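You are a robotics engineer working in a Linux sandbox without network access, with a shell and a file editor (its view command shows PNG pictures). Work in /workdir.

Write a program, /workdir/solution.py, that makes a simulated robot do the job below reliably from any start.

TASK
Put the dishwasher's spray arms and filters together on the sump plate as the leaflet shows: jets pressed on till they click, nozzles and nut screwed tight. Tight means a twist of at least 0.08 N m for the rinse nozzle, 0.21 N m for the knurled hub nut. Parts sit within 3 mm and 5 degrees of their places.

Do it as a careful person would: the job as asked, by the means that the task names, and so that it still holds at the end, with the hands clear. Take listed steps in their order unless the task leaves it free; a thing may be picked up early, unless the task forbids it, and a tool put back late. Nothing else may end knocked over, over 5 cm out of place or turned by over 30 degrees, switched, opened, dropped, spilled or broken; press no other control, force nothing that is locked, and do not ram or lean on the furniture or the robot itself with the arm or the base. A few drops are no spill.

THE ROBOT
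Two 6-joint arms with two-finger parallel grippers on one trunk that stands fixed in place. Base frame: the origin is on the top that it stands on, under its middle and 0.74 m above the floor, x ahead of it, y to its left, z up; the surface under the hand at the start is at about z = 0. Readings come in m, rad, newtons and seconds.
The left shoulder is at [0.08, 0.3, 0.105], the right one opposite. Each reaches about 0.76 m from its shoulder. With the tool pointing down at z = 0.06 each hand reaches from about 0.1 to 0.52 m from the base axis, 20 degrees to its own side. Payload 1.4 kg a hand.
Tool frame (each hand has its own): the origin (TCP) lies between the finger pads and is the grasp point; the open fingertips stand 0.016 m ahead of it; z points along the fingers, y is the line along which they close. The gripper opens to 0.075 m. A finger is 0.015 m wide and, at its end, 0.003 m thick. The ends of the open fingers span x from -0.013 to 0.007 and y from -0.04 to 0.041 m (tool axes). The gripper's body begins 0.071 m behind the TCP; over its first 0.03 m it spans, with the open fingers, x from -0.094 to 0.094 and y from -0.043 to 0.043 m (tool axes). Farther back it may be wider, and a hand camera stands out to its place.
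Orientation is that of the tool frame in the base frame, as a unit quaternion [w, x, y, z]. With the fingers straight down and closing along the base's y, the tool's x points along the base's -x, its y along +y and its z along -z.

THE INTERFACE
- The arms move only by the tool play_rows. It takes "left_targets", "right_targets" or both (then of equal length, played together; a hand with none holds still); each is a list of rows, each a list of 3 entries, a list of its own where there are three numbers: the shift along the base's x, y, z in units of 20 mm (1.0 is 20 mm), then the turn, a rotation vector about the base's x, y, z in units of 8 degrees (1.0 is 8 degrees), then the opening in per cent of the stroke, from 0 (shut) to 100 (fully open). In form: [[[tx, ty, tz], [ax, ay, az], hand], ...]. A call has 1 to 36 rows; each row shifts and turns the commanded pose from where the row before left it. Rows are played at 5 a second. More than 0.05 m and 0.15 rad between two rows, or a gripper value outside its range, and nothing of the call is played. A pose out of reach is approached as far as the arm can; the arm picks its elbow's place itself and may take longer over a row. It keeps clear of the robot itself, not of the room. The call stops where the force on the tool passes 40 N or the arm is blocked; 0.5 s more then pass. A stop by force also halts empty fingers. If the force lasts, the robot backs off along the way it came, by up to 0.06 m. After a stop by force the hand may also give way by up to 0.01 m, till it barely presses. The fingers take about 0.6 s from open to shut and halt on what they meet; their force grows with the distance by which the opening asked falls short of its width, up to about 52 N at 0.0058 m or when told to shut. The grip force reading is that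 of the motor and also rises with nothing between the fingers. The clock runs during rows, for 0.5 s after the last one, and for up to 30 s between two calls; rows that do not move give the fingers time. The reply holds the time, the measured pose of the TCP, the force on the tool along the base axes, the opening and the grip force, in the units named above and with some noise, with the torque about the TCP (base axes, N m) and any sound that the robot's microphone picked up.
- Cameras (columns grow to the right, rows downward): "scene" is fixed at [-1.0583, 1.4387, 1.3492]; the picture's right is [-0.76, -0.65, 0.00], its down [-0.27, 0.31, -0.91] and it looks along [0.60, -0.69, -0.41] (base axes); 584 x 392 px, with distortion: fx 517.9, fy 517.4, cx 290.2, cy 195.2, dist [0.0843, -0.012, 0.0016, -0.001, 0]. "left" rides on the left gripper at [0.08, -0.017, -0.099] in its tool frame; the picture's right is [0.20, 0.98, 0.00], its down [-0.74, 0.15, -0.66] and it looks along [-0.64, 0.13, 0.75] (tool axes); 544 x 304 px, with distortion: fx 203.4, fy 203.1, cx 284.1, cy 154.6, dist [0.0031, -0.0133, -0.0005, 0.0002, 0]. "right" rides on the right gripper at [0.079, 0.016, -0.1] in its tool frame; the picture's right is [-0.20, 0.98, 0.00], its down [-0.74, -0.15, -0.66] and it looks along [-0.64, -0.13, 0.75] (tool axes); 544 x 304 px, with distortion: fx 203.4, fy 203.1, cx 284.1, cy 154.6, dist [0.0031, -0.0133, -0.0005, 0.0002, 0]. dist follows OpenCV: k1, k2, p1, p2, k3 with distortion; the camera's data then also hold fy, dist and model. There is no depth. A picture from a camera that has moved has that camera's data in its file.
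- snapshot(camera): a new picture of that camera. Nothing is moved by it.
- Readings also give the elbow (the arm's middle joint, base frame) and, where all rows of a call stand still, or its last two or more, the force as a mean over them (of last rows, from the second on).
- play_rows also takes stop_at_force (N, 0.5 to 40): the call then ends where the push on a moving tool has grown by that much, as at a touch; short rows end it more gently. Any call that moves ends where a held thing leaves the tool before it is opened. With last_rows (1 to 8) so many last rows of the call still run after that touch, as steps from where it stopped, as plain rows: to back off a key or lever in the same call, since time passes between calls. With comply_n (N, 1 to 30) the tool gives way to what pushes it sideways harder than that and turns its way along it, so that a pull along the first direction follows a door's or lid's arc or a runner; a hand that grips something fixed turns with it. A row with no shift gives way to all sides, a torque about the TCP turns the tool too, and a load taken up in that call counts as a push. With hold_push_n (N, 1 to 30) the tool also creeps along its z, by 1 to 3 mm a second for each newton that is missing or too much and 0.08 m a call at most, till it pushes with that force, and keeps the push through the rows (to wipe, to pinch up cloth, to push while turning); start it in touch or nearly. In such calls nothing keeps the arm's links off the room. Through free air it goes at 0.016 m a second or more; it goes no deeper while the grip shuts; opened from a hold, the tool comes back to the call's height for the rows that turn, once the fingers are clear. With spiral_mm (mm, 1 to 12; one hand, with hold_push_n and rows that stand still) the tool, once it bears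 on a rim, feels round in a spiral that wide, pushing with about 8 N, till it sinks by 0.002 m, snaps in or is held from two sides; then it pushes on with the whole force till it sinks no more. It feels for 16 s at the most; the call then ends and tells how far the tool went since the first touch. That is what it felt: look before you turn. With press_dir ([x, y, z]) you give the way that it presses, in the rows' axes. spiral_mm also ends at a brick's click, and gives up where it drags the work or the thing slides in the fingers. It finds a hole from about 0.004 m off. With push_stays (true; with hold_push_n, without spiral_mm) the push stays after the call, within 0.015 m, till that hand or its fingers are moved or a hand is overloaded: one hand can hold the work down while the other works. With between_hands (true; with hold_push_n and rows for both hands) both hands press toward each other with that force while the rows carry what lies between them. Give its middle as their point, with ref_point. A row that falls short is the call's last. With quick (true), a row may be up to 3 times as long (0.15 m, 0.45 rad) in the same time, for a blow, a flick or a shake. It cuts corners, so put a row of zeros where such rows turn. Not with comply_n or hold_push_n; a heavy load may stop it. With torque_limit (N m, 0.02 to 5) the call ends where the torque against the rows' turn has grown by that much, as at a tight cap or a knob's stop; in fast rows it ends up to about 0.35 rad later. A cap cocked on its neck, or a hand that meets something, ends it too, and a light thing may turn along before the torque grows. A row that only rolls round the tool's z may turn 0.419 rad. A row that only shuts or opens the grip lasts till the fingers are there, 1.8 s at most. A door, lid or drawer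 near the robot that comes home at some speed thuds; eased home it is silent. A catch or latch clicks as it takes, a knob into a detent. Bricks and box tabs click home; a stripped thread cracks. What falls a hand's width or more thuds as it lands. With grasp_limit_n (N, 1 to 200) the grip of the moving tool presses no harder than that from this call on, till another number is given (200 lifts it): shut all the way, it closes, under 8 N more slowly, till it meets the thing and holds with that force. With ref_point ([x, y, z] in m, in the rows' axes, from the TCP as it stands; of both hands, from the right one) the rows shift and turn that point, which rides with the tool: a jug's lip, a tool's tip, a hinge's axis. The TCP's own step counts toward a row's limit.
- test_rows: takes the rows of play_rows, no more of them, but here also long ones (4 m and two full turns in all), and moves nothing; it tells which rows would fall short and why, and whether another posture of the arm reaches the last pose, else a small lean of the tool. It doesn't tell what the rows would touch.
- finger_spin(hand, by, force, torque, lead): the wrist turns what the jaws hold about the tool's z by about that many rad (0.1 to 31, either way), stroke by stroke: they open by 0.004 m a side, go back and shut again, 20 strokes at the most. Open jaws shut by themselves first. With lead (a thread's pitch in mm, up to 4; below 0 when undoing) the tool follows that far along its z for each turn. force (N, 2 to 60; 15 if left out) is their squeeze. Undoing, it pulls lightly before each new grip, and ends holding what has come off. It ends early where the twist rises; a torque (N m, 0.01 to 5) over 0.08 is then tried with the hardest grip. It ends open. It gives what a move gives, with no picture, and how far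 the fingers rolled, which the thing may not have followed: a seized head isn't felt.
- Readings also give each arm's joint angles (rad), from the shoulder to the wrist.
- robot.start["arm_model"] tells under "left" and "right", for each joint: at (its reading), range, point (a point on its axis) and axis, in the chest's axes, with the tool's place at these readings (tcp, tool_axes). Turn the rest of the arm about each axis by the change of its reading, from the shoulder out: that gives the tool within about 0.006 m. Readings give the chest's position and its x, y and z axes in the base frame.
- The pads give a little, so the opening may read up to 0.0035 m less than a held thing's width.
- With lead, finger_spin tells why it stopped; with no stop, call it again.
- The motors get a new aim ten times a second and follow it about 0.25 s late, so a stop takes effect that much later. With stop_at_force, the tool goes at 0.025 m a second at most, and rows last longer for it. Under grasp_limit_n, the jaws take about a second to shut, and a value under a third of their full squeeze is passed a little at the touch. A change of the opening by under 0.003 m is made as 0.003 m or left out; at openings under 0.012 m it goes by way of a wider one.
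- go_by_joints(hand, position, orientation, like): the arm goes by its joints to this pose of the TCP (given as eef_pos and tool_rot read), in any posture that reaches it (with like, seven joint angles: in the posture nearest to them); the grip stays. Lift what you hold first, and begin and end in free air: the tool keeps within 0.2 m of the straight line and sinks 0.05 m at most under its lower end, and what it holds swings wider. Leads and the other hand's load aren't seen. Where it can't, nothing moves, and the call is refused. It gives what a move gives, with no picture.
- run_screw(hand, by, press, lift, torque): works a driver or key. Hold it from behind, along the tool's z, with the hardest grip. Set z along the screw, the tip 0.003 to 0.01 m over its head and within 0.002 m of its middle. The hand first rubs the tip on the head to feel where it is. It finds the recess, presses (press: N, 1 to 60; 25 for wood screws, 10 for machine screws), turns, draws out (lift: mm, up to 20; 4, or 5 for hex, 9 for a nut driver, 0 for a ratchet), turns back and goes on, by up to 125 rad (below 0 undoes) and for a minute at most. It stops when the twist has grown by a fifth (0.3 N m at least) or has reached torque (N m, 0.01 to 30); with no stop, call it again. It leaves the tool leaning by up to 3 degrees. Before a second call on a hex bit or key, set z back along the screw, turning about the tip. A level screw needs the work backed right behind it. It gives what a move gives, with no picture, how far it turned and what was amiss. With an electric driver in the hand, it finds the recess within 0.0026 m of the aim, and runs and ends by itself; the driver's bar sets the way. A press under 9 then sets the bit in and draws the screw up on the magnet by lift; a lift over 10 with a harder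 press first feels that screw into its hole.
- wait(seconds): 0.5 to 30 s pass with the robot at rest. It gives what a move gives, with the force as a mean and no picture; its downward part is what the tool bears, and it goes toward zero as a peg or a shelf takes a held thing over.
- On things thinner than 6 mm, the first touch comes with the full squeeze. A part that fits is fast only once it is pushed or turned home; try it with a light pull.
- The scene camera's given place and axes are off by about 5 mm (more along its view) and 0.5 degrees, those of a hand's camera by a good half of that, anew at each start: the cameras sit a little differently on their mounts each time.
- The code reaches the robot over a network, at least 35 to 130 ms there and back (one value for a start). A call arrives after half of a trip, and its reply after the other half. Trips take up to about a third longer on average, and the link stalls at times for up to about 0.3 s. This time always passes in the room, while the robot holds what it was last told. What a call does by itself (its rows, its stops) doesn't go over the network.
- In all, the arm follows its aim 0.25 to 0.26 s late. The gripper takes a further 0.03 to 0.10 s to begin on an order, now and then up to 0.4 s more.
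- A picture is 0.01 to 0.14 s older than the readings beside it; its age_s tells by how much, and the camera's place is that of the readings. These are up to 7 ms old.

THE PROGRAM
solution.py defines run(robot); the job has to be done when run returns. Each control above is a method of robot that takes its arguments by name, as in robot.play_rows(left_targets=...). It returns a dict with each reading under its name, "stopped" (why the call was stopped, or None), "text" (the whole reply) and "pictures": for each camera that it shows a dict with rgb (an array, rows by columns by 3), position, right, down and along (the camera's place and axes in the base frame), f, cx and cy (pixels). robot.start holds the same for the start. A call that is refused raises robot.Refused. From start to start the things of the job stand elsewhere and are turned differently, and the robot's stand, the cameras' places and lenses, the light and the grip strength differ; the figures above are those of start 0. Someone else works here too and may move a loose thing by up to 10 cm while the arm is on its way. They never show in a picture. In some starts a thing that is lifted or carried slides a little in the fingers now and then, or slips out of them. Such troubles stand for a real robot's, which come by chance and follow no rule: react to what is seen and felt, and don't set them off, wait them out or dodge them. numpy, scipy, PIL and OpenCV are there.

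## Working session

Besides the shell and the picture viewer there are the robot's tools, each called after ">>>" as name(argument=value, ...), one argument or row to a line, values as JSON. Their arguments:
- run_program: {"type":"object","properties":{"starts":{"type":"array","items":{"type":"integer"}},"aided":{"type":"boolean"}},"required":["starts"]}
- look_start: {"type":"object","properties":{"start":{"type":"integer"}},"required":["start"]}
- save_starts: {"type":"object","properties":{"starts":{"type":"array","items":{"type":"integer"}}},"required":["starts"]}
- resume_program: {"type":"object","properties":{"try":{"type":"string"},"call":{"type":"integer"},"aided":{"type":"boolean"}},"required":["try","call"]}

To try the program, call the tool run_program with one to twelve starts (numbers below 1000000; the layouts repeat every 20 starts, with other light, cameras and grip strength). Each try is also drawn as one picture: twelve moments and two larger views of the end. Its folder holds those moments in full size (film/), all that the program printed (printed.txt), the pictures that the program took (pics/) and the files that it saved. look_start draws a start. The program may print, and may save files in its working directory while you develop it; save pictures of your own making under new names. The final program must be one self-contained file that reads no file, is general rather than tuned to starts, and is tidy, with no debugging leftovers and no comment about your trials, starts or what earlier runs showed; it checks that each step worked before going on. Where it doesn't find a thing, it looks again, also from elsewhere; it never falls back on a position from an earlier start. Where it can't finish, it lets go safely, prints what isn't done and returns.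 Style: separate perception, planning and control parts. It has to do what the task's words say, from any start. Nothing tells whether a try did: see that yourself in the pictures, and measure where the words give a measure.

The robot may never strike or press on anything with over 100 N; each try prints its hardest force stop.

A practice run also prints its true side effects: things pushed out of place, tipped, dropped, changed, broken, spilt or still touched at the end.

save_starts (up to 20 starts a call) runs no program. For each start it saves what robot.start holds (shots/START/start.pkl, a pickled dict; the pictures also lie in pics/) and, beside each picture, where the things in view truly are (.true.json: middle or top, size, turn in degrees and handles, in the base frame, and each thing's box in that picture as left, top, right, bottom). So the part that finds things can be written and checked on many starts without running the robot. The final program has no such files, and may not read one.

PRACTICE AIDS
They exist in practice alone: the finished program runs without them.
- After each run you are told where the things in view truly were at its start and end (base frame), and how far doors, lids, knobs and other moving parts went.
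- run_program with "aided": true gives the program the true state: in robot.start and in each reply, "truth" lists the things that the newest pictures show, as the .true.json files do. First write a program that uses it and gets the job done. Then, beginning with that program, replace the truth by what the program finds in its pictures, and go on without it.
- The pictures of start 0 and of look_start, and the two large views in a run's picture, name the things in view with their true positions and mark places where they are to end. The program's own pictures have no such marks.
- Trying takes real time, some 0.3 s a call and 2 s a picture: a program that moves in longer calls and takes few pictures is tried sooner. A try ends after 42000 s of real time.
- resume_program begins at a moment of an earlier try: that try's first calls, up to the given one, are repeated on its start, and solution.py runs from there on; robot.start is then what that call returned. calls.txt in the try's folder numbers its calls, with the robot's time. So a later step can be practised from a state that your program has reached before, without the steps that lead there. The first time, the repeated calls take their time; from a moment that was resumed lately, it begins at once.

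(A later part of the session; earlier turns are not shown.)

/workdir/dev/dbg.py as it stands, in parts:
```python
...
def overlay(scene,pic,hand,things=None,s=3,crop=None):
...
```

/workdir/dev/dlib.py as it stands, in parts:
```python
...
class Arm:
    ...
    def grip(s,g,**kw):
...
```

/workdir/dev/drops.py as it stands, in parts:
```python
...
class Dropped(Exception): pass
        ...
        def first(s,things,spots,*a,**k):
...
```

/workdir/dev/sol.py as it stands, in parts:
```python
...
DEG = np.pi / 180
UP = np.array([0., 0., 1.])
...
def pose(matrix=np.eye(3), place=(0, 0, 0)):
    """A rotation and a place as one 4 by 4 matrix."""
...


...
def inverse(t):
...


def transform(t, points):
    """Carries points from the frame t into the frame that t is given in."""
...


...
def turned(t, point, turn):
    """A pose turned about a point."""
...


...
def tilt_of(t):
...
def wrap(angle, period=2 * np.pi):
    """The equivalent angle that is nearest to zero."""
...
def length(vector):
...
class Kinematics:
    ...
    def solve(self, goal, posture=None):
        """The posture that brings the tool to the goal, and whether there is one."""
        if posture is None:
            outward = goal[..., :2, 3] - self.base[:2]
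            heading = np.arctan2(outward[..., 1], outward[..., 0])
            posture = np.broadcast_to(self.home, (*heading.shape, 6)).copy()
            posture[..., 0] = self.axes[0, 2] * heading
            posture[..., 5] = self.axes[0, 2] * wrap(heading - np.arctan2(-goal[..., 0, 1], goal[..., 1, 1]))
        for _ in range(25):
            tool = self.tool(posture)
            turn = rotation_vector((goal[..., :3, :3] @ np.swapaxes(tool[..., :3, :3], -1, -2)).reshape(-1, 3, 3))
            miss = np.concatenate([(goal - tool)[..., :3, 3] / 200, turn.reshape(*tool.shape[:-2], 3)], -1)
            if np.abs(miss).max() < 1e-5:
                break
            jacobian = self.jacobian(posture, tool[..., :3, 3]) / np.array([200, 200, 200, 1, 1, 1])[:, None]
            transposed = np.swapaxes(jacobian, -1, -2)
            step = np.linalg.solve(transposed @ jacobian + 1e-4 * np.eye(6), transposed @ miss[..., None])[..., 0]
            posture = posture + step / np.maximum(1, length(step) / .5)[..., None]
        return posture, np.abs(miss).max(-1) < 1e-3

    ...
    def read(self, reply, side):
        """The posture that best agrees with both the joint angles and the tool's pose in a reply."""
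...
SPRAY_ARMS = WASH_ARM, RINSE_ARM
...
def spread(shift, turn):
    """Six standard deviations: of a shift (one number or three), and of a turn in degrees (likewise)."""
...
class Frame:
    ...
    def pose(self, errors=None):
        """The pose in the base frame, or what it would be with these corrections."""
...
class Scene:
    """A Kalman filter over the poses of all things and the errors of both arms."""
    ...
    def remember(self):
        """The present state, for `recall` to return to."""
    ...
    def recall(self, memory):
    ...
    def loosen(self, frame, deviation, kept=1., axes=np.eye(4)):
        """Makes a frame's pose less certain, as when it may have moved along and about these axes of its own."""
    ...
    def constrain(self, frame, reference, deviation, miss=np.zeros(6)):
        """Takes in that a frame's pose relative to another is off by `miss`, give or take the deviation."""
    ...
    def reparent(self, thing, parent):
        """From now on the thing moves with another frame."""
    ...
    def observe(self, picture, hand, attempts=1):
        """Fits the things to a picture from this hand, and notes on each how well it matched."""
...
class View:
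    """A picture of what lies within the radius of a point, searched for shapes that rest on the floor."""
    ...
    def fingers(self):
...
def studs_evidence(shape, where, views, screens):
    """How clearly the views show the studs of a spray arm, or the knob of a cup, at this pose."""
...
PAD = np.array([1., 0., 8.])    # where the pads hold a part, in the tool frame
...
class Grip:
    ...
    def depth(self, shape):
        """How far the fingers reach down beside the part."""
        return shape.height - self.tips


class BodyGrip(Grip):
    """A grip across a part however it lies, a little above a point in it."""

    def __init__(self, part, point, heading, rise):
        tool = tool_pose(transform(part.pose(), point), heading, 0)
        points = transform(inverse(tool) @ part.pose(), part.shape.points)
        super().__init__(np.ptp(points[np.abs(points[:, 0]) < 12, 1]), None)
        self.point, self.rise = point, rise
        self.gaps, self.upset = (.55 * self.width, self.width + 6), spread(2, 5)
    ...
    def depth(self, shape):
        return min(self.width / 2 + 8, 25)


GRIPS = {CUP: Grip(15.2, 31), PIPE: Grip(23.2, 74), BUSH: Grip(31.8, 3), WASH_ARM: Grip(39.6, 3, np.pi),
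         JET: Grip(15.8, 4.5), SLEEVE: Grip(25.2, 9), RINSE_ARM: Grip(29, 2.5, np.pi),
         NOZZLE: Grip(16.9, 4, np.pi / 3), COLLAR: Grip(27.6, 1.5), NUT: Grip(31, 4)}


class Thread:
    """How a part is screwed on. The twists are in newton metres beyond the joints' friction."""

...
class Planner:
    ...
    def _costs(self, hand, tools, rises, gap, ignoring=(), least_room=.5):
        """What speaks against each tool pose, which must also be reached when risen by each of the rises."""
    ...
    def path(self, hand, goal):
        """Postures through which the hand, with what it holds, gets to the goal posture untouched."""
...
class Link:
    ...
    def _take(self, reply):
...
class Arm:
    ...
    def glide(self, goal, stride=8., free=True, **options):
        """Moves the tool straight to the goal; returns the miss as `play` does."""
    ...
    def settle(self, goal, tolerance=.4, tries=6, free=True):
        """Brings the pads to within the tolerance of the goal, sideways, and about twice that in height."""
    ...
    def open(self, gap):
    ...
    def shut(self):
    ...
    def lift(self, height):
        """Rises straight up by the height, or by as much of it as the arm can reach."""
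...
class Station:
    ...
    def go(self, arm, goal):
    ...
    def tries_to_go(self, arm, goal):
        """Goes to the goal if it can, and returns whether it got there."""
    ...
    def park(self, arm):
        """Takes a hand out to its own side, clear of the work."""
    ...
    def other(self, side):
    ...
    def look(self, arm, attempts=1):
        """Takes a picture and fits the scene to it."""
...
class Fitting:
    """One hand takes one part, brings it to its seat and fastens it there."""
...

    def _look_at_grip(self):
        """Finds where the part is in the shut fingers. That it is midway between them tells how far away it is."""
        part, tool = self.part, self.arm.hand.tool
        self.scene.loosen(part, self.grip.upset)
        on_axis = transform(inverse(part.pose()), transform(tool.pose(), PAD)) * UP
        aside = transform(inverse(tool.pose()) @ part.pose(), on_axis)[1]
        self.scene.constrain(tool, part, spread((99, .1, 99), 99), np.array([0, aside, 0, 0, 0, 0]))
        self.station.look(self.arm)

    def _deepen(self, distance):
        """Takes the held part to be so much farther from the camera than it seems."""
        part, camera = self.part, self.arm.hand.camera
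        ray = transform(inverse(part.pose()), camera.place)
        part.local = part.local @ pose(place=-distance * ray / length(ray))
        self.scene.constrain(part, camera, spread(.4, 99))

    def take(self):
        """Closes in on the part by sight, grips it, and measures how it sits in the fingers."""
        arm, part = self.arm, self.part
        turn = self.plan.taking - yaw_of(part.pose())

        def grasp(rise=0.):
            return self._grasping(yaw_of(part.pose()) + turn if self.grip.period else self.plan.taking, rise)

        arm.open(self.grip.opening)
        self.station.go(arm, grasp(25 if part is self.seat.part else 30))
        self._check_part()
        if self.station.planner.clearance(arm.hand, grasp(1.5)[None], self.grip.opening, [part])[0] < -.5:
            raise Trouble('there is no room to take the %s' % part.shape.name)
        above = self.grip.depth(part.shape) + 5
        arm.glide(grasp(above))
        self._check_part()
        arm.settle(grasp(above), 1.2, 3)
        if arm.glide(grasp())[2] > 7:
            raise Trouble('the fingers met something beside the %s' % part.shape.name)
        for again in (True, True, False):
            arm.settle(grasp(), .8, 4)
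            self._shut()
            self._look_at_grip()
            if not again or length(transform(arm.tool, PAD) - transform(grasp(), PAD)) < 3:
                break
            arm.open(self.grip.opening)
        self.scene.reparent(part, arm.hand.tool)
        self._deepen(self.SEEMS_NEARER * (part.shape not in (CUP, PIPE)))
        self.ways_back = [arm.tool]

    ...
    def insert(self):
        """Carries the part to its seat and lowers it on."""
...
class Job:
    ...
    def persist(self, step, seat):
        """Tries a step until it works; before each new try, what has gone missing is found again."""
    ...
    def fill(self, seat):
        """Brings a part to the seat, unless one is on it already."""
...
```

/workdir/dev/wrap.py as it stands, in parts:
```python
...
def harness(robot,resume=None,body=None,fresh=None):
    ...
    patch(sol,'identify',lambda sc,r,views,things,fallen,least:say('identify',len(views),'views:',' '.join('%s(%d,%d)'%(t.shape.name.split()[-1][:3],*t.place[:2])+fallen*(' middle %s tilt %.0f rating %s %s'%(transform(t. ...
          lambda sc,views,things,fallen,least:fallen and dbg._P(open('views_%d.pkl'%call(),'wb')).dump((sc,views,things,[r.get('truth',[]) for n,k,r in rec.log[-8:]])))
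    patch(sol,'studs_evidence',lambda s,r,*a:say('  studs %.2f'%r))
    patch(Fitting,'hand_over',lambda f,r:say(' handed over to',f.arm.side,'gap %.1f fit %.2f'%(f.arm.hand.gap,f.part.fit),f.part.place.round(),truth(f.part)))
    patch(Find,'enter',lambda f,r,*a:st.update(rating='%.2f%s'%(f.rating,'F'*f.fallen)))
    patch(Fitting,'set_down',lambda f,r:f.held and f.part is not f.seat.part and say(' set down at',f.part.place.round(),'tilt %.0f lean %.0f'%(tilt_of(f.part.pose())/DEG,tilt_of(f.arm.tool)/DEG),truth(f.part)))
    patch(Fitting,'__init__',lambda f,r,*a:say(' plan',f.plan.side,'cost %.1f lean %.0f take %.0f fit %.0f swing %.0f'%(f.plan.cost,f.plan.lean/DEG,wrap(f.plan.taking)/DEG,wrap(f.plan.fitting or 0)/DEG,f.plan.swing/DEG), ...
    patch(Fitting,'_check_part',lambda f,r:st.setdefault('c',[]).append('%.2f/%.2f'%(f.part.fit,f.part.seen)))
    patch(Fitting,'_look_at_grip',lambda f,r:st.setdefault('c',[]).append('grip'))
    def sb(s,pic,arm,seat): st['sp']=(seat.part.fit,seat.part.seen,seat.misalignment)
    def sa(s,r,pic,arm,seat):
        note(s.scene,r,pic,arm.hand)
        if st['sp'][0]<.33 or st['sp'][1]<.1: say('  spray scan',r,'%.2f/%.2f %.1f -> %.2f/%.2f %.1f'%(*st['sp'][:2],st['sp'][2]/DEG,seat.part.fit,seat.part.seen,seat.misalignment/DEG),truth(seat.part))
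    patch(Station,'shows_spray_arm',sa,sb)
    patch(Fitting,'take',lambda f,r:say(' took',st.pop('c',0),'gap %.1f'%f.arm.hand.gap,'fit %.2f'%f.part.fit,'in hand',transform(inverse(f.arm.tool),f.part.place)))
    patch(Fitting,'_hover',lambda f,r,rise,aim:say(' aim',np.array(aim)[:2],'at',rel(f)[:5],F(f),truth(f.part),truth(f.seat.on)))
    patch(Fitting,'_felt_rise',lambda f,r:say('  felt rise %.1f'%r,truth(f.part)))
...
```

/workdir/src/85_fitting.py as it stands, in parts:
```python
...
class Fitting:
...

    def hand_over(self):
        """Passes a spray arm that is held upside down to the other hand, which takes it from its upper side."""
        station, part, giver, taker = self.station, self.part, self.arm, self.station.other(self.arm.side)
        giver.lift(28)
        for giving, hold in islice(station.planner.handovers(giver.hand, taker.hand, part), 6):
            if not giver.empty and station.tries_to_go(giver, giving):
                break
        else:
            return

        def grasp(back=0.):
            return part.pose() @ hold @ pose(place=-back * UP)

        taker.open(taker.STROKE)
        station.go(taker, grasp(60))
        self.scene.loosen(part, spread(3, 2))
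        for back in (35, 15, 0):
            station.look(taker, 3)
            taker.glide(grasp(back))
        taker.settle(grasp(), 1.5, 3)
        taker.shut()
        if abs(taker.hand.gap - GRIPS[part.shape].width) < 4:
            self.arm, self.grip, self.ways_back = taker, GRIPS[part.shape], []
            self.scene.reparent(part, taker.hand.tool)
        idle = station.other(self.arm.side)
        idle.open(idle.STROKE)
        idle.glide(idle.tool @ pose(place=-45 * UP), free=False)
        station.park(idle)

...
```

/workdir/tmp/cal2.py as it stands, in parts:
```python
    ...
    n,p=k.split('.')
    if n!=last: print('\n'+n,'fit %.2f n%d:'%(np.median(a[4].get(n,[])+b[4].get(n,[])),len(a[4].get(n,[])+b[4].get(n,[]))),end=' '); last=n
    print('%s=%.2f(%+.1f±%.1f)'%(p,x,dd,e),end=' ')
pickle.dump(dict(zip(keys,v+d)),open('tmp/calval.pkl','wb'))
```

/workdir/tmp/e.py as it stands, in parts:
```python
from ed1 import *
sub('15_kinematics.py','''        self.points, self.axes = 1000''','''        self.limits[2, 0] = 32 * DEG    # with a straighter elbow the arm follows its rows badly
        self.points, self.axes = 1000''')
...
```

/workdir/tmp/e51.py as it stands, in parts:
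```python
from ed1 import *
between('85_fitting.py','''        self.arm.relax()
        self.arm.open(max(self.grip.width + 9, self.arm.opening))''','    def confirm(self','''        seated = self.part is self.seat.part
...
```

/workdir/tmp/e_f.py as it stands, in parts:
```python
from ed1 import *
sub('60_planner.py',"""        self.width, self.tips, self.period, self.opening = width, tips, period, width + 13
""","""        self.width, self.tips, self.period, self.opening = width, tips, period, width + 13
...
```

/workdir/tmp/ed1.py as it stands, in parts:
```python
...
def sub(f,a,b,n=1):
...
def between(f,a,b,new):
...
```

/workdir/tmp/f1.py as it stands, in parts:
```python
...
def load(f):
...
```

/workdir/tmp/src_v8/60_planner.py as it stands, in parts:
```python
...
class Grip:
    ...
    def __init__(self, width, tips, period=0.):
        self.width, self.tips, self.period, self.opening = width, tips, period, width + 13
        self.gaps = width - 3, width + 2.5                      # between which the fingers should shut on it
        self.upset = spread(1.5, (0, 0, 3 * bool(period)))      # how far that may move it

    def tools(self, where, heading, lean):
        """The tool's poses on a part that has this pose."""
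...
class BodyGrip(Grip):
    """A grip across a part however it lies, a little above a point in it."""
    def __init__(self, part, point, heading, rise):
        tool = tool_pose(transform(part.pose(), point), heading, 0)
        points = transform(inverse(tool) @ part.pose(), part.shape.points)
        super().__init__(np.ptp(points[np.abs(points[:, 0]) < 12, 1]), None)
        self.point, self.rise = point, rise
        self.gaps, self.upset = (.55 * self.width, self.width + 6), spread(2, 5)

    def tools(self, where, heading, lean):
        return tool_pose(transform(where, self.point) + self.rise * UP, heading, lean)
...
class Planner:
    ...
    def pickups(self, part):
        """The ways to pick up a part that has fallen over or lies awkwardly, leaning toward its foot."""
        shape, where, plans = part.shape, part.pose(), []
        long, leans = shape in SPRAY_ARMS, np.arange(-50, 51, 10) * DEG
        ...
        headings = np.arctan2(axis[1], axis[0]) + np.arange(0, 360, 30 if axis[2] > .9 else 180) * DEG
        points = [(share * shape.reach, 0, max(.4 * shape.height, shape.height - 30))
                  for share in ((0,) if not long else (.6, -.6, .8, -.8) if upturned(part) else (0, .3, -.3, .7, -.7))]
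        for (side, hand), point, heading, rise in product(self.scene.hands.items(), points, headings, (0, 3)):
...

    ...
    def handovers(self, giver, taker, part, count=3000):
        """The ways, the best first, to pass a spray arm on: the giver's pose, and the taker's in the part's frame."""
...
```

```bash
cd /workdir && sed -n '/def remember/,/def stand/p' src/40_scene.py && sed -n '/^def turned/,/^$/p;/^def wrap/,/^$/p' src/10_geometry.py && cat > tmp/rp.py <<'E'
"""open-loop replay of a logged run from a saved state"""
from f1 import *
import os
class End(Exception): pass
class Fake:
    Refused=End
    def __init__(s,run,start,call):
        d='/workdir/runs/%03d_start%d'%(run,start); first=int(open(d+'/first.txt').read()) if os.path.exists(d+'/first.txt') else 0
        s.log=pickle.load(open(d+'/log.pkl','rb')); s.first=first; s.i=call-first
        files=sorted((f for f in glob.glob(d+'/pics/*.png') if '/000_' not in f and 'scene' not in f),key=lambda f:int(os.path.basename(f).split('_')[0]))
        snaps=[i for i,x in enumerate(s.log) if x[0]=='snapshot']; s.files=dict(zip(snaps[::-1],files[::-1]))
    def play_rows(s,**k):
        if s.log[s.i+1][0]=='play_rows': s.i+=1
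        j=s.i
        while s.log[j][0]=='snapshot': j-=1
        return s.log[j][2]
    def snapshot(s,camera):
        while s.log[s.i+1][0]!='snapshot': s.i+=1; s.link._take(s.log[s.i][2])
        s.i+=1; r=s.log[s.i][2]
        return {**r,'pictures':{camera:{**r['pictures'][camera],'rgb':cv2.imread(s.files[s.i])[:,:,::-1]}}}
    def truth(s,name):
        return truth([x[2].get('truth',[]) for x in s.log[max(s.i-3,0):s.i+1]],name)
def job_at(run,start,call):
    job=load('/workdir/runs/%03d_start%d/state_%d.pkl'%(run,start,call)); f=Fake(run,start,call)
    job.station.link.robot=f; f.link=job.station.link; return job,f
E
cd tmp && cat > e52.py <<'E'
from ed1 import *
sub('15_kinematics.py','np.abs(miss).max() < 1e-5','np.abs(miss).max(initial=0) < 1e-5')
sub('60_planner.py','''        return shape.height - self.tips

''','''        return shape.height - self.tips

    def centre(self, pad):
        """The point of the part that ends up midway between the pads, if these are at this point of it."""
        return pad * UP

    def rolls(self, part, tool):
        """How far the part may roll about its x axis as the fingers shut."""
        return [0.]

''')
sub('60_planner.py','''        return min(self.width / 2 + 8, 25)
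''','''        return min(self.width / 2 + 8, 25)

    def centre(self, pad):
        return self.point

    def rolls(self, part, tool):
        """A spray arm may stay on its edges, or roll until the pads lie on any two of its faces."""
        _, y, z = tool[:3, 1] @ part.pose()[:3, :3]
        return [0., *wrap(np.arctan2(z, y) + np.arange(4 * (part.shape in SPRAY_ARMS)) * np.pi / 2)]
''')
between('85_fitting.py','    def _look_at_grip(self','    def _deepen(self','''    def _look_at_grip(self):
        """Finds where the part is in the shut fingers, and returns how far it has rolled.

        That it is midway between the fingers tells how far away it is.
        """
        scene, part, tool = self.scene, self.part, self.arm.hand.tool
        picture, before, results = self.station.link.picture(self.arm.side), scene.remember(), []
        centre = self.grip.centre(transform(inverse(part.pose()), transform(tool.pose(), PAD)))
        for roll in self.grip.rolls(part, tool.pose()):
            part.local = part.local @ turned(np.eye(4), centre, [roll, 0, 0])
            scene.loosen(part, self.grip.upset, axes=pose(place=centre) if roll else np.eye(4))
            aside = transform(inverse(tool.pose()) @ part.pose(), centre)[1]
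            scene.constrain(tool, part, spread((99, .1, 99), 99), np.array([0, aside, 0, 0, 0, 0]))
            scene.observe(picture, self.arm.hand, 1 + 2 * bool(roll))
            results.append((part.fit * np.cos(roll / 4), roll, scene.remember()))
            scene.recall(before)
        _, roll, after = max(results, key=lambda result: result[0])
        scene.recall(after)
        return roll

''')
sub('85_fitting.py','''            self._look_at_grip()
            if not again or length(''','''            if self._look_at_grip() or not again or length(''')
E
python3 e52.py && cd .. && python3 build.py && cat > tmp/o4.py <<'E'
from rp import *
import sol
def test(run,start,call,idx):
    job,f=job_at(run,start,call); look=Fitting._look_at_grip; obs=Scene.observe
    def mine(s):
        def o(sc,pic,hand,*a):
            obs(sc,pic,hand,*a); p=s.part; st['pic']=pic
            y,z=(hand.tool.pose()[:3,1]@p.pose()[:3,:3])[1:]
            print('   tilt %.0f closing %.0f fit %.2f/%.2f'%(tilt_of(p.pose())/DEG,np.arctan2(z,y)/DEG,p.fit,p.seen),transform(p.pose(),p.shape.height/2*UP).round())
        st={}; Scene.observe=o; r=look(s); Scene.observe=obs; t=f.truth(s.part.shape.name)
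        print(run,f.i+f.first,'gap %.1f roll %.0f -> tilt %.0f'%(s.arm.hand.gap,r/DEG,tilt_of(s.part.pose())/DEG),'true',t['tilt'],np.array(t['centre'])*1e3)
        ims.append(overlay(s.scene,st['pic'],s.arm.hand,[s.part],2,(130,0,430,304))[::-1,::-1])
        raise End
    Fitting._look_at_grip=mine; leave=Fitting.leave; Fitting.leave=lambda s:None
    try: job.fill(job.seats[idx])
    except End: pass
    Fitting._look_at_grip=look; Fitting.leave=leave
ims=[]
for a in eval(sys.argv[1]): test(*a)
cv2.imwrite('g.png',np.hstack(ims))
E
cd tmp; ls ../runs/04[234]*/state*; python3 o4.py "[(44,27,597,12),(44,27,652,12),(43,151,216,4)]"
```

```text
    def remember(self):
        """The present state, for `recall` to return to."""
        return self.covariance.copy(), list(self.things), [(frame, dict(vars(frame))) for frame in self.frames]

    def recall(self, memory):
        covariance, things, states = memory
        self.covariance, self.things, self.frames = covariance.copy(), list(things), [frame for frame, _ in states]
        for frame, state in states:
            vars(frame).update(state)

    def enrol(self, frame, deviation):
        index = slice(self.size, self.size + 6)
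        self.covariance = np.pad(self.covariance, (0, 6))
        self.covariance[index, index] = np.diag(deviation ** 2)
        self.frames.append(frame)
        return index

    def stand(self, thing, where, deviation, seen_from):
def turned(t, point, turn):
    """A pose turned about a point."""
    return pose(rotation(turn), point) @ pose(place=-point) @ t

def wrap(angle, period=2 * np.pi):
    """The equivalent angle that is nearest to zero."""
    return (angle + period / 2) % period - period / 2

../runs/042_start151/state_216.pkl
../runs/043_start151/state_216.pkl
../runs/043_start151/state_295.pkl
../runs/043_start151/state_329.pkl
../runs/043_start151/state_354.pkl
../runs/043_start151/state_375.pkl
../runs/043_start151/state_398.pkl
../runs/043_start151/state_419.pkl
../runs/043_start151/state_443.pkl
../runs/043_start151/state_466.pkl
../runs/043_start151/state_490.pkl
../runs/043_start151/state_517.pkl
../runs/043_start151/state_540.pkl
../runs/043_start151/state_562.pkl
../runs/043_start151/state_584.pkl
../runs/043_start151/state_608.pkl
../runs/044_start27/state_518.pkl
../runs/044_start27/state_544.pkl
../runs/044_start27/state_569.pkl
../runs/044_start27/state_597.pkl
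../runs/044_start27/state_652.pklTraceback (most recent call last):
  File "/workdir/tmp/o4.py", line 19, in <module>
    for a in eval(sys.argv[1]): test(*a)
                                ~~~~^^^^
  File "/workdir/tmp/o4.py", line 15, in test
    try: job.fill(job.seats[idx])
         ~~~~~~~~^^^^^^^^^^^^^^^^
  File "/workdir/dev/sol.py", line 2329, in fill
    self.stand_up(parts[len(self.plans_tried) % len(parts)], seat)
    ~~~~~~~~~~~~~^^^^^^^^^^^^^^^^^^^^^^^^^^^^^^^^^^^^^^^^^^^^^^^^^
  File "/workdir/dev/sol.py", line 2313, in stand_up
    fitting.take()
    ~~~~~~~~~~~~^^
  File "/workdir/dev/sol.py", line 1948, in take
    if self._look_at_grip() or not again or length(transform(arm.tool, PAD) - transform(grasp(), PAD)) < 3:
       ~~~~~~~~~~~~~~~~~~^^
  File "/workdir/tmp/o4.py", line 10, in mine
    st={}; Scene.observe=o; r=look(s); Scene.observe=obs; t=f.truth(s.part.shape.name)
                              ~~~~^^^
  File "/workdir/dev/sol.py", line 1908, in _look_at_grip
    part.local = part.local @ turned(np.eye(4), centre, [roll, 0, 0])
                              ~~~~~~^^^^^^^^^^^^^^^^^^^^^^^^^^^^^^^^^
  File "/workdir/dev/sol.py", line 81, in turned
    return pose(rotation(turn), point) @ pose(place=-point) @ t
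                                                    ^^^^^^
TypeError: bad operand type for unary -: 'tuple'
```

```bash
cd /workdir/tmp && python3 - <<'E'
from ed1 import *
sub('60_planner.py','self.point, self.rise = point, rise','self.point, self.rise = np.array(point), rise')
sub('85_fitting.py','axes=pose(place=centre) if roll else np.eye(4))','axes=pose(place=centre))')
E
python3 ../build.py; python3 o4.py "[(44,27,597,12),(44,27,652,12),(43,151,216,4)]"
```

```text
   tilt 131 closing 49 fit 0.16/0.57 [ 343. -240.    9.]
   tilt 180 closing -0 fit -0.07/0.47 [ 341. -242.   14.]
   tilt 90 closing -90 fit 0.02/0.66 [ 341. -244.   16.]
   tilt 0 closing 180 fit 0.00/0.49 [ 341. -242.   18.]
   tilt 91 closing 89 fit 0.14/0.39 [ 341. -240.   16.]
44 605 gap 18.6 roll 0 -> tilt 131 true 143 [ 340. -240.   16.]
   tilt 163 closing -16 fit 0.10/0.27 [137.  68.  10.]
   tilt 173 closing 6 fit 0.44/0.27 [138.  68.  10.]
   tilt 93 closing -87 fit 0.29/0.23 [138.  64.  13.]
   tilt 6 closing -175 fit 0.35/0.33 [138.  66.  17.]
   tilt 91 closing 89 fit 0.45/0.37 [140.  68.  16.]
44 663 gap 13.2 roll -16 -> tilt 173 true 90 [144.  65.  14.]
   tilt 141 closing -141 fit 0.40/0.43 [394. 246.  21.]
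   tilt 5 closing -0 fit 0.11/0.42 [390. 243.  35.]
   tilt 93 closing -93 fit 0.17/0.71 [396. 251.  15.]
   tilt 172 closing -173 fit 0.24/0.41 [392. 248.  15.]
   tilt 90 closing 90 fit 0.01/0.78 [396. 250.  22.]
43 227 gap 29.0 roll 0 -> tilt 141 true 143 [396. 244.  19.]
```

View /workdir/tmp/g.png

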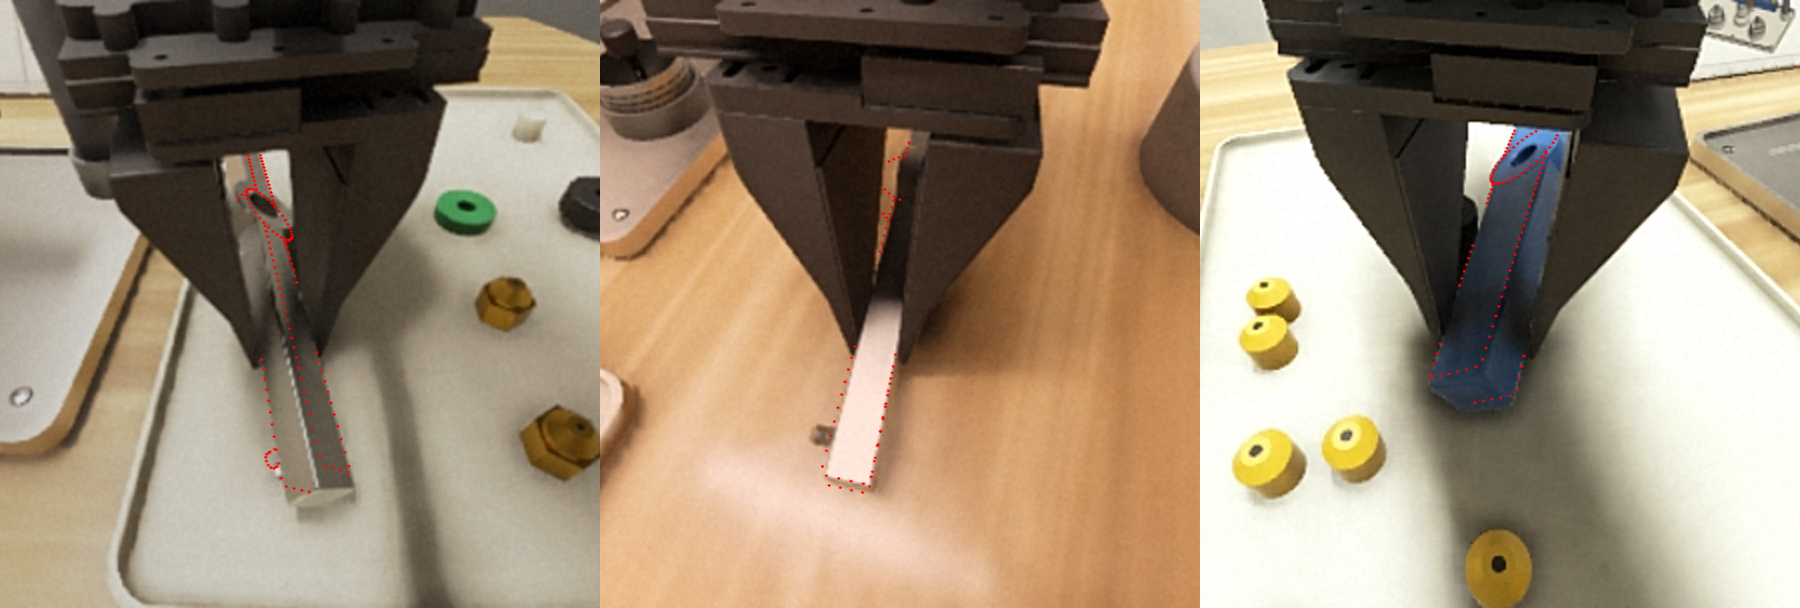

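```bash
cd /workdir/tmp && cat > e53.py <<'E'
from ed1 import *
sub('60_planner.py','''        self.upset = spread(1.5, (0, 0, 3 * bool(period)))      # how far that may move it
''','''        self.upset = spread(1.5, (0, 0, 3 * bool(period)))      # how far that may move it
        self.centring, self.slack = .1, 3                       # how well that centres it; how far off the pads may be
''')
sub('60_planner.py','''(.55 * self.width, self.width + 6), spread(2, 5)
''','''(.55 * self.width, self.width + 6), spread(2, 5)
        self.centring, self.slack = .6, max(3, part.shape.reach / 15)
''')
sub('60_planner.py','''        points = [(share * shape.reach, 0, max(.4 * shape.height, shape.height - 30))
''','''        height = shape.solids[0].points()[:, 2].mean() if long else max(.4 * shape.height, shape.height - 30)
        points = [(share * shape.reach, 0, height)
''')
between('85_fitting.py','    def _look_at_grip(self','    def _deepen(self','''    def _look_at_grip(self, viewer):
        """Finds, with the viewer's camera, where the part is in the shut fingers. Returns how far it has rolled.

        That it is midway between the fingers tells how far away it is.
        """
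        scene, part, tool = self.scene, self.part, self.arm.hand.tool
        picture, before, results = self.station.link.picture(viewer.side), scene.remember(), []
        centre = self.grip.centre(transform(inverse(part.pose()), transform(tool.pose(), PAD)))
        rolls = self.grip.rolls(part, tool.pose())
        for roll in rolls:
            part.local = part.local @ turned(np.eye(4), centre, [roll, 0, 0])
            scene.loosen(part, self.grip.upset, axes=pose(place=centre))
            aside = transform(inverse(tool.pose()) @ part.pose(), centre)[1]
            scene.constrain(tool, part, spread((99, self.grip.centring, 99), 99), np.array([0, aside, 0, 0, 0, 0]))
            scene.observe(picture, viewer.hand, min(len(rolls), 3))
            results.append((part.fit * np.sqrt(part.seen) * np.cos(roll / 4), roll, scene.remember()))
            scene.recall(before)
        _, roll, after = max(results, key=lambda result: result[0])
        scene.recall(after)
        return roll

''')
sub('85_fitting.py','''            if self._look_at_grip() or not again or length(transform(arm.tool, PAD) - transform(grasp(), PAD)) < 3:
''','''            self._look_at_grip(arm)
            if not again or length(transform(arm.tool, PAD) - transform(grasp(), PAD)) < self.grip.slack:
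''')
between('85_fitting.py','    def hand_over(self','        taker.settle(grasp(), 1.5, 3)','''    def _offer(self, taker):
        """Holds the part out, with the other hand before it. Returns where on the part that hand is to take it."""
        station, part, giver = self.station, self.part, self.arm
        for _ in range(3):
            station.park(taker)
            for giving, hold in islice(station.planner.handovers(giver.hand, taker.hand, part), 6):
                if not giver.empty and station.tries_to_go(giver, giving):
                    break
            else:
                return None
            station.go(taker, part.pose() @ hold @ pose(place=-60 * UP))
            if abs(self._look_at_grip(taker)) < 15 * DEG:
                return hold
        station.park(taker)
        return None

    def hand_over(self):
        """Passes a spray arm that is held upside down to the other hand, which takes it from its upper side."""
        station, part, taker = self.station, self.part, self.station.other(self.arm.side)
        self.arm.lift(28)
        taker.open(taker.STROKE)
        hold = self._offer(taker)
        if hold is None:
            return

        def grasp(back=0.):
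            return part.pose() @ hold @ pose(place=-back * UP)

        for back in (35, 15, 0):
            station.look(taker, 3)
            taker.glide(grasp(back))
''')
E
python3 e53.py; python3 ../build.py; sed -i "s/patch(Fitting,'_look_at_grip',lambda f,r:st.setdefault('c',\[\]).append('grip'))/patch(Fitting,'_look_at_grip',lambda f,r,v:(note(f.scene,r,None,v.hand),say('  grip seen by',v.side,'gap %.1f roll %.0f tilt %.0f fit %.2f\/%.2f'%(f.arm.hand.gap,r\/DEG,tilt_of(f.part.pose())\/DEG,f.part.fit,f.part.seen),truth(f.part)) if isinstance(f.grip,BodyGrip) else st.setdefault('c',[]).append('grip')))/" ../dev/wrap.py; grep -c "grip seen" ../dev/wrap.py
sed -i 's/def mine(s):/def mine(s,v):/; s/r=look(s);/r=look(s,v);/' o4.py; python3 - <<'E'
s=open('/workdir/tmp/o4.py').read()
s=s.replace("        raise End\n","        if f.i+f.first>=last: raise End\n        return r\n").replace("def test(run,start,call,idx):","def test(run,start,call,idx,last=0):")
s=s.replace("    try: job.fill","    init=BodyGrip.__init__\n    def i2(g,*a): init(g,*a); g.slack=0 if last else g.slack\n    BodyGrip.__init__=i2\n    try: job.fill").replace("    Fitting._look_at_grip=look;","    BodyGrip.__init__=init; Fitting._look_at_grip=look;")
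open('/workdir/tmp/o4.py','w').write(s)
E
python3 o4.py "[(44,27,597,12,619),(44,27,652,12,667),(43,151,216,4)]"
```

```text
1
   tilt 142 closing 38 fit 0.47/0.48 [ 339. -240.   16.]
   tilt 179 closing -1 fit -0.06/0.48 [ 341. -242.   13.]
   tilt 89 closing -91 fit -0.05/0.39 [ 342. -246.   17.]
   tilt 1 closing 179 fit 0.02/0.53 [ 341. -242.   21.]
   tilt 91 closing 89 fit -0.03/0.34 [ 340. -238.   17.]
44 605 gap 18.6 roll 0 -> tilt 142 true 143 [ 340. -240.   16.]
   tilt 142 closing 38 fit 0.01/0.36 [ 340. -242.   16.]
   tilt 168 closing -4 fit 0.42/0.35 [ 340. -241.   31.]
   tilt 89 closing -91 fit 0.26/0.29 [ 345. -244.   17.]
   tilt 4 closing -177 fit 0.32/0.37 [ 342. -240.   25.]
   tilt 87 closing 93 fit 0.28/0.28 [ 342. -236.   25.]
44 612 gap 13.6 roll 38 -> tilt 168 true 178 [ 340. -241.   18.]
   tilt 174 closing -5 fit 0.38/0.31 [ 343. -240.   24.]
   tilt 167 closing -5 fit 0.39/0.34 [ 342. -240.   31.]
   tilt 85 closing -95 fit 0.35/0.27 [ 341. -243.   32.]
   tilt 13 closing 175 fit 0.28/0.36 [ 341. -240.   38.]
   tilt 95 closing 85 fit 0.33/0.24 [ 340. -235.   31.]
44 619 gap 13.6 roll -4 -> tilt 167 true 180 [ 340. -242.   15.]
   tilt 164 closing -16 fit 0.48/0.29 [135.  67.  11.]
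   tilt 170 closing -10 fit 0.53/0.31 [135.  66.  14.]
   tilt 96 closing -84 fit 0.31/0.24 [135.  65.  13.]
   tilt 8 closing 173 fit 0.37/0.35 [136.  66.  24.]
   tilt 95 closing 85 fit 0.41/0.29 [140.  67.  15.]
44 663 gap 13.2 roll -16 -> tilt 170 true 90 [144.  65.  14.]
   tilt 171 closing -10 fit 0.02/0.40 [134.  66.  14.]
   tilt 172 closing 5 fit 0.52/0.38 [129.  65.  15.]
   tilt 90 closing -90 fit 0.41/0.36 [128.  65.  10.]
   tilt 7 closing -175 fit 0.40/0.41 [130.  65.  21.]
   tilt 85 closing 95 fit 0.48/0.34 [133.  64.   9.]
44 667 gap 20.8 roll -10 -> tilt 172 true 89 [136.  64.  15.]
   tilt 145 closing -145 fit 0.42/0.42 [392. 246.  22.]
   tilt 0 closing 0 fit 0.13/0.48 [392. 246.  27.]
   tilt 93 closing -93 fit 0.14/0.57 [395. 247.  20.]
   tilt 171 closing -173 fit 0.27/0.28 [392. 244.  33.]
   tilt 88 closing 88 fit 0.15/0.68 [399. 255.  12.]
43 227 gap 29.0 roll 0 -> tilt 145 true 143 [396. 244.  19.]
```

```bash
cd /workdir/tmp && python3 - <<'E'
from ed1 import *
sub('60_planner.py','''        self.gaps, self.upset = (.55 * self.width, self.width + 6), spread(2, 5)
''','''        self.gaps = .55 * self.width, self.width + 6
        self.upset = spread(1.5, (3, 1.5, 1.5)) if part.shape in SPRAY_ARMS else spread(2, 5)
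''')
s=open('o4.py').read()
s=s.replace("        if f.i+f.first>=last: raise End\n","""        if f.i+f.first>=last and v is s.arm and last:
            taker=s.station.other(v.side); s.scene.reparent(s.part,v.hand.tool)
            for _ in range(2): mine(s,taker)
        if f.i+f.first>=last and v is s.arm: raise End
""").replace("s.arm.hand,[s.part],2,(130,0,430,304))","v.hand,[s.part],1,(100,0,480,304))").replace("print('   tilt","print(end='   tilt").replace("p.fit,p.seen),transform(p.pose(),p.shape.height/2*UP).round())","p.fit,p.seen))").replace("print(run,f.i+f.first,","print('\\n',run,f.i+f.first,v.side,transform(s.part.pose(),s.part.shape.height/2*UP).round(),")
s=s.replace("t['tilt'],np.array(t['centre'])*1e3)","t and (t['tilt'],np.array(t['centre'])*1e3))")
s=s.replace("cv2.imwrite('g.png',np.hstack(ims))","ims+=[ims[0]*0]*(-len(ims)%5); cv2.imwrite('g.png',np.vstack([np.hstack(ims[i:i+5]) for i in range(0,len(ims),5)]))")
open('o4.py','w').write(s)
E
python3 ../build.py; python3 o4.py "[(44,27,597,12,619),(44,27,652,12,667),(43,151,216,4,227)]"
```

```text
   tilt 142 closing 38 fit 0.42/0.51   tilt 179 closing -1 fit -0.07/0.59   tilt 90 closing -90 fit -0.02/0.40   tilt 0 closing 180 fit -0.00/0.46   tilt 91 closing 89 fit -0.03/0.36
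 44 605 right [ 339. -240.   12.] gap 18.6 roll 0 -> tilt 142 true (143, array([ 340., -240.,   16.]))
   tilt 142 closing 38 fit 0.04/0.38   tilt 176 closing -4 fit 0.48/0.30   tilt 93 closing -87 fit 0.29/0.29   tilt 5 closing 176 fit 0.36/0.38   tilt 89 closing 91 fit 0.27/0.27
 44 612 right [ 343. -243.   18.] gap 13.6 roll 38 -> tilt 176 true (178, array([ 340., -241.,   18.]))
   tilt 175 closing -5 fit 0.37/0.33   tilt 179 closing -0 fit 0.43/0.31   tilt 90 closing -91 fit 0.31/0.29   tilt 1 closing 180 fit 0.35/0.37   tilt 90 closing 90 fit 0.27/0.25
 44 619 right [ 340. -242.   14.] gap 13.6 roll -4 -> tilt 179 true (180, array([ 340., -242.,   15.]))
   tilt 115 closing 140 fit 0.45/0.75   tilt 115 closing 140 fit 0.45/0.75   tilt 106 closing 48 fit 0.38/0.71   tilt 65 closing -40 fit 0.47/0.71   tilt 74 closing -132 fit 0.32/0.73
 44 625 left [258. -44. 269.] gap 13.6 roll 0 -> tilt 115 true (115, array([257., -44., 269.]))
   tilt 116 closing 138 fit 0.49/0.76   tilt 116 closing 138 fit 0.50/0.75   tilt 106 closing 46 fit 0.37/0.73   tilt 64 closing -42 fit 0.49/0.70   tilt 74 closing -134 fit 0.30/0.74
 44 627 left [258. -43. 269.] gap 13.6 roll 1 -> tilt 116 true (115, array([257., -44., 269.]))
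   tilt 163 closing -16 fit 0.45/0.30   tilt 174 closing 5 fit 0.48/0.30   tilt 94 closing -86 fit 0.32/0.24   tilt 6 closing -175 fit 0.33/0.34   tilt 93 closing 87 fit 0.32/0.26
 44 663 left [137.  67.  12.] gap 13.2 roll -16 -> tilt 174 true (90, array([144.,  65.,  14.]))
   tilt 173 closing 6 fit 0.38/0.46   tilt 174 closing 5 fit 0.49/0.43   tilt 95 closing -85 fit 0.42/0.29   tilt 4 closing -177 fit 0.20/0.47   tilt 85 closing 95 fit 0.38/0.34
 44 667 left [131.  66.   7.] gap 20.8 roll 5 -> tilt 174 true (89, array([136.,  64.,  15.]))
   tilt 87 closing -162 fit 0.28/0.79   tilt 88 closing -166 fit 0.27/0.79   tilt 90 closing 105 fit 0.36/0.75   tilt 92 closing 14 fit 0.32/0.79   tilt 90 closing -74 fit 0.37/0.73
 44 672 right [273.  43. 226.] gap 20.8 roll -85 -> tilt 90 true (91, array([272.,  43., 226.]))
   tilt 90 closing -71 fit 0.40/0.74   tilt 87 closing -163 fit 0.25/0.80   tilt 89 closing 109 fit 0.37/0.73   tilt 92 closing 17 fit 0.30/0.80   tilt 91 closing -71 fit 0.40/0.74
 44 674 right [274.  45. 226.] gap 20.8 roll -1 -> tilt 91 true (91, array([272.,  43., 226.]))
   tilt 145 closing -145 fit 0.43/0.41   tilt 0 closing 0 fit 0.14/0.49   tilt 91 closing -91 fit 0.15/0.58   tilt 175 closing -176 fit 0.24/0.45   tilt 88 closing 88 fit 0.15/0.53
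 43 227 left [392. 246.  22.] gap 29.0 roll 0 -> tilt 145 true (143, array([396., 244.,  19.]))
   tilt 67 closing -4 fit 0.50/0.75   tilt 74 closing 137 fit 0.25/0.76   tilt 13 closing 51 fit 0.19/0.75   tilt 105 closing -42 fit 0.19/0.76   tilt 167 closing -129 fit 0.27/0.78
 43 232 right [212. -45. 275.] gap 29.0 roll 0 -> tilt 67 true (66, array([213., -44., 274.]))
   tilt 68 closing -6 fit 0.51/0.77   tilt 77 closing 139 fit 0.28/0.80   tilt 15 closing 48 fit 0.20/0.76   tilt 101 closing -40 fit 0.19/0.80   tilt 166 closing -131 fit 0.27/0.80
 43 234 right [213. -45. 276.] gap 29.0 roll 0 -> tilt 68 true (66, array([213., -44., 274.]))
```

View /workdir/tmp/g.png

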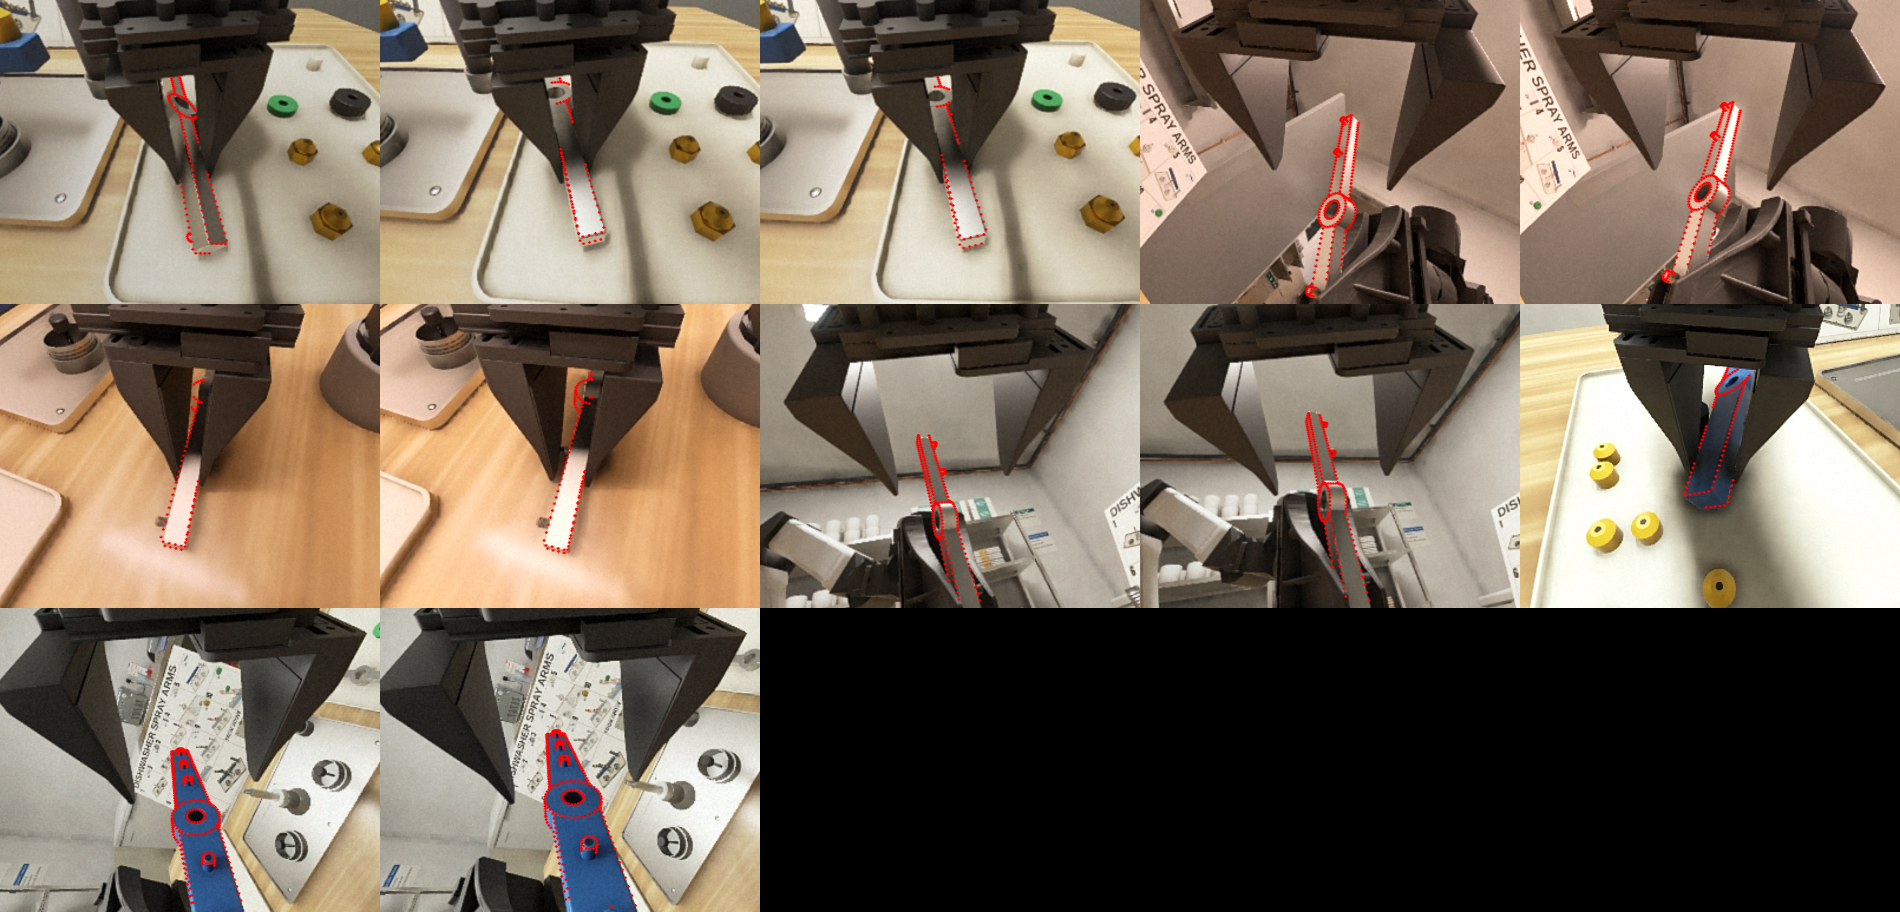

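```bash
cd /workdir/tmp && python3 - <<'E'
s=open('o4.py').read()
s=s.replace("""print(end='   tilt %.0f closing %.0f fit %.2f/%.2f'%(tilt_of(p.pose())/DEG,np.arctan2(z,y)/DEG,p.fit,p.seen))""","""print(end='   %.0f: %.2f s%.2f'%(np.arctan2(z,y)/DEG,p.fit*p.seen**.5,studs_evidence(p.shape,p.pose(),[View(pic,hand,p.place,0)],[(s.arm.hand.fingers.shape,s.arm.tool)])))""")
open('o4.py','w').write(s)
E
python3 o4.py "[(44,27,597,12,619),(44,27,652,12,667),(43,151,216,4,227)]" | cut -c1-120
```

```text
   38: 0.30 s0.05   -1: -0.05 s0.00   -90: -0.01 s0.01   180: -0.00 s0.06   89: -0.02 s0.01
 44 605 right [ 339. -240.   12.] gap 18.6 roll 0 -> tilt 142 true (143, array([ 340., -240.,   16.]))
   38: 0.02 s-0.01   -4: 0.26 s0.00   -87: 0.15 s-0.03   176: 0.22 s-0.01   91: 0.14 s-0.01
 44 612 right [ 343. -243.   18.] gap 13.6 roll 38 -> tilt 176 true (178, array([ 340., -241.,   18.]))
   -5: 0.21 s0.00   -0: 0.24 s0.00   -91: 0.17 s-0.01   180: 0.21 s-0.02   90: 0.14 s-0.02
 44 619 right [ 340. -242.   14.] gap 13.6 roll -4 -> tilt 179 true (180, array([ 340., -242.,   15.]))
   140: 0.39 s0.21   140: 0.39 s0.21   48: 0.32 s0.00   -40: 0.39 s0.02   -132: 0.27 s0.03
 44 625 left [258. -44. 269.] gap 13.6 roll 0 -> tilt 115 true (115, array([257., -44., 269.]))
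   138: 0.43 s0.23   138: 0.43 s0.23   46: 0.32 s-0.00   -42: 0.41 s-0.01   -134: 0.25 s0.00
 44 627 left [258. -43. 269.] gap 13.6 roll 1 -> tilt 116 true (115, array([257., -44., 269.]))
   -16: 0.25 s0.00   5: 0.27 s0.00   -86: 0.15 s-0.01   -175: 0.19 s-0.03   87: 0.16 s0.13
 44 663 left [137.  67.  12.] gap 13.2 roll -16 -> tilt 174 true (90, array([144.,  65.,  14.]))
   6: 0.25 s0.00   5: 0.32 s0.00   -85: 0.23 s0.04   -177: 0.14 s-0.02   95: 0.22 s0.13
 44 667 left [131.  66.   7.] gap 20.8 roll 5 -> tilt 174 true (89, array([136.,  64.,  15.]))
   -162: 0.25 s0.02   -166: 0.24 s0.01   105: 0.31 s0.01   14: 0.28 s0.00   -74: 0.31 s0.11
 44 672 right [273.  43. 226.] gap 20.8 roll -85 -> tilt 90 true (91, array([272.,  43., 226.]))
   -71: 0.34 s0.20   -163: 0.23 s0.01   109: 0.32 s0.01   17: 0.27 s0.00   -71: 0.34 s0.21
 44 674 right [274.  45. 226.] gap 20.8 roll -1 -> tilt 91 true (91, array([272.,  43., 226.]))
   -145: 0.28 s0.00   0: 0.09 s0.04   -91: 0.12 s0.01   -176: 0.16 s0.00   88: 0.11 s0.02
 43 227 left [392. 246.  22.] gap 29.0 roll 0 -> tilt 145 true (143, array([396., 244.,  19.]))
   -4: 0.44 s0.18   137: 0.22 s0.00   51: 0.16 s0.01   -42: 0.17 s0.02   -129: 0.24 s0.00
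 43 232 right [212. -45. 275.] gap 29.0 roll 0 -> tilt 67 true (66, array([213., -44., 274.]))
   -6: 0.44 s0.18   139: 0.26 s0.00   48: 0.18 s-0.01   -40: 0.17 s0.00   -131: 0.24 s0.00
 43 234 right [213. -45. 276.] gap 29.0 roll 0 -> tilt 68 true (66, array([213., -44., 274.]))
```

```bash
cd /workdir/tmp && python3 - <<'E'
from ed1 import *
sub('85_fitting.py','''            results.append((part.fit * np.sqrt(part.seen) * np.cos(roll / 4), roll, scene.remember()))
''','''            merit = part.fit * np.sqrt(part.seen) * np.cos(roll / 4)
            if len(rolls) > 1:
                view, fingers = View(picture, viewer.hand, part.place, 0), (self.arm.hand.fingers.shape, tool.pose())
                merit += 1.5 * studs_evidence(part.shape, part.pose(), [view], [fingers])
            results.append((merit, roll, scene.remember()))
''')
E
cd .. && python3 build.py && awk 'length>120' dev/sol.py; cd tmp; python3 - <<'E'
from rp import *
job,f=job_at(44,27,652); P=job.planner; h=job.scene.hands['left']
print(P._costs(h,np.zeros((0,4,4)),(0,28),30))
E
cd ..; cat > solution.py <<'E'
import sys; sys.path.insert(0,'/workdir/dev')
from drops import *
def run(robot): harness(robot,resume=(44,597,27),body=lambda job:job.persist(job.fill,job.seats[12]))
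E
```

```text
[]
```

```bash
cd /workdir && head -2 runs/044_start27/calls.txt; grep -n "^597 " runs/044_start27/calls.txt; tail -1 runs/044_start27/calls.txt
```

```text
1 3.9 s play_rows
2 4.8 s play_rows
597:597 929.3 s snapshot
687 1130.5 s play_rows
```

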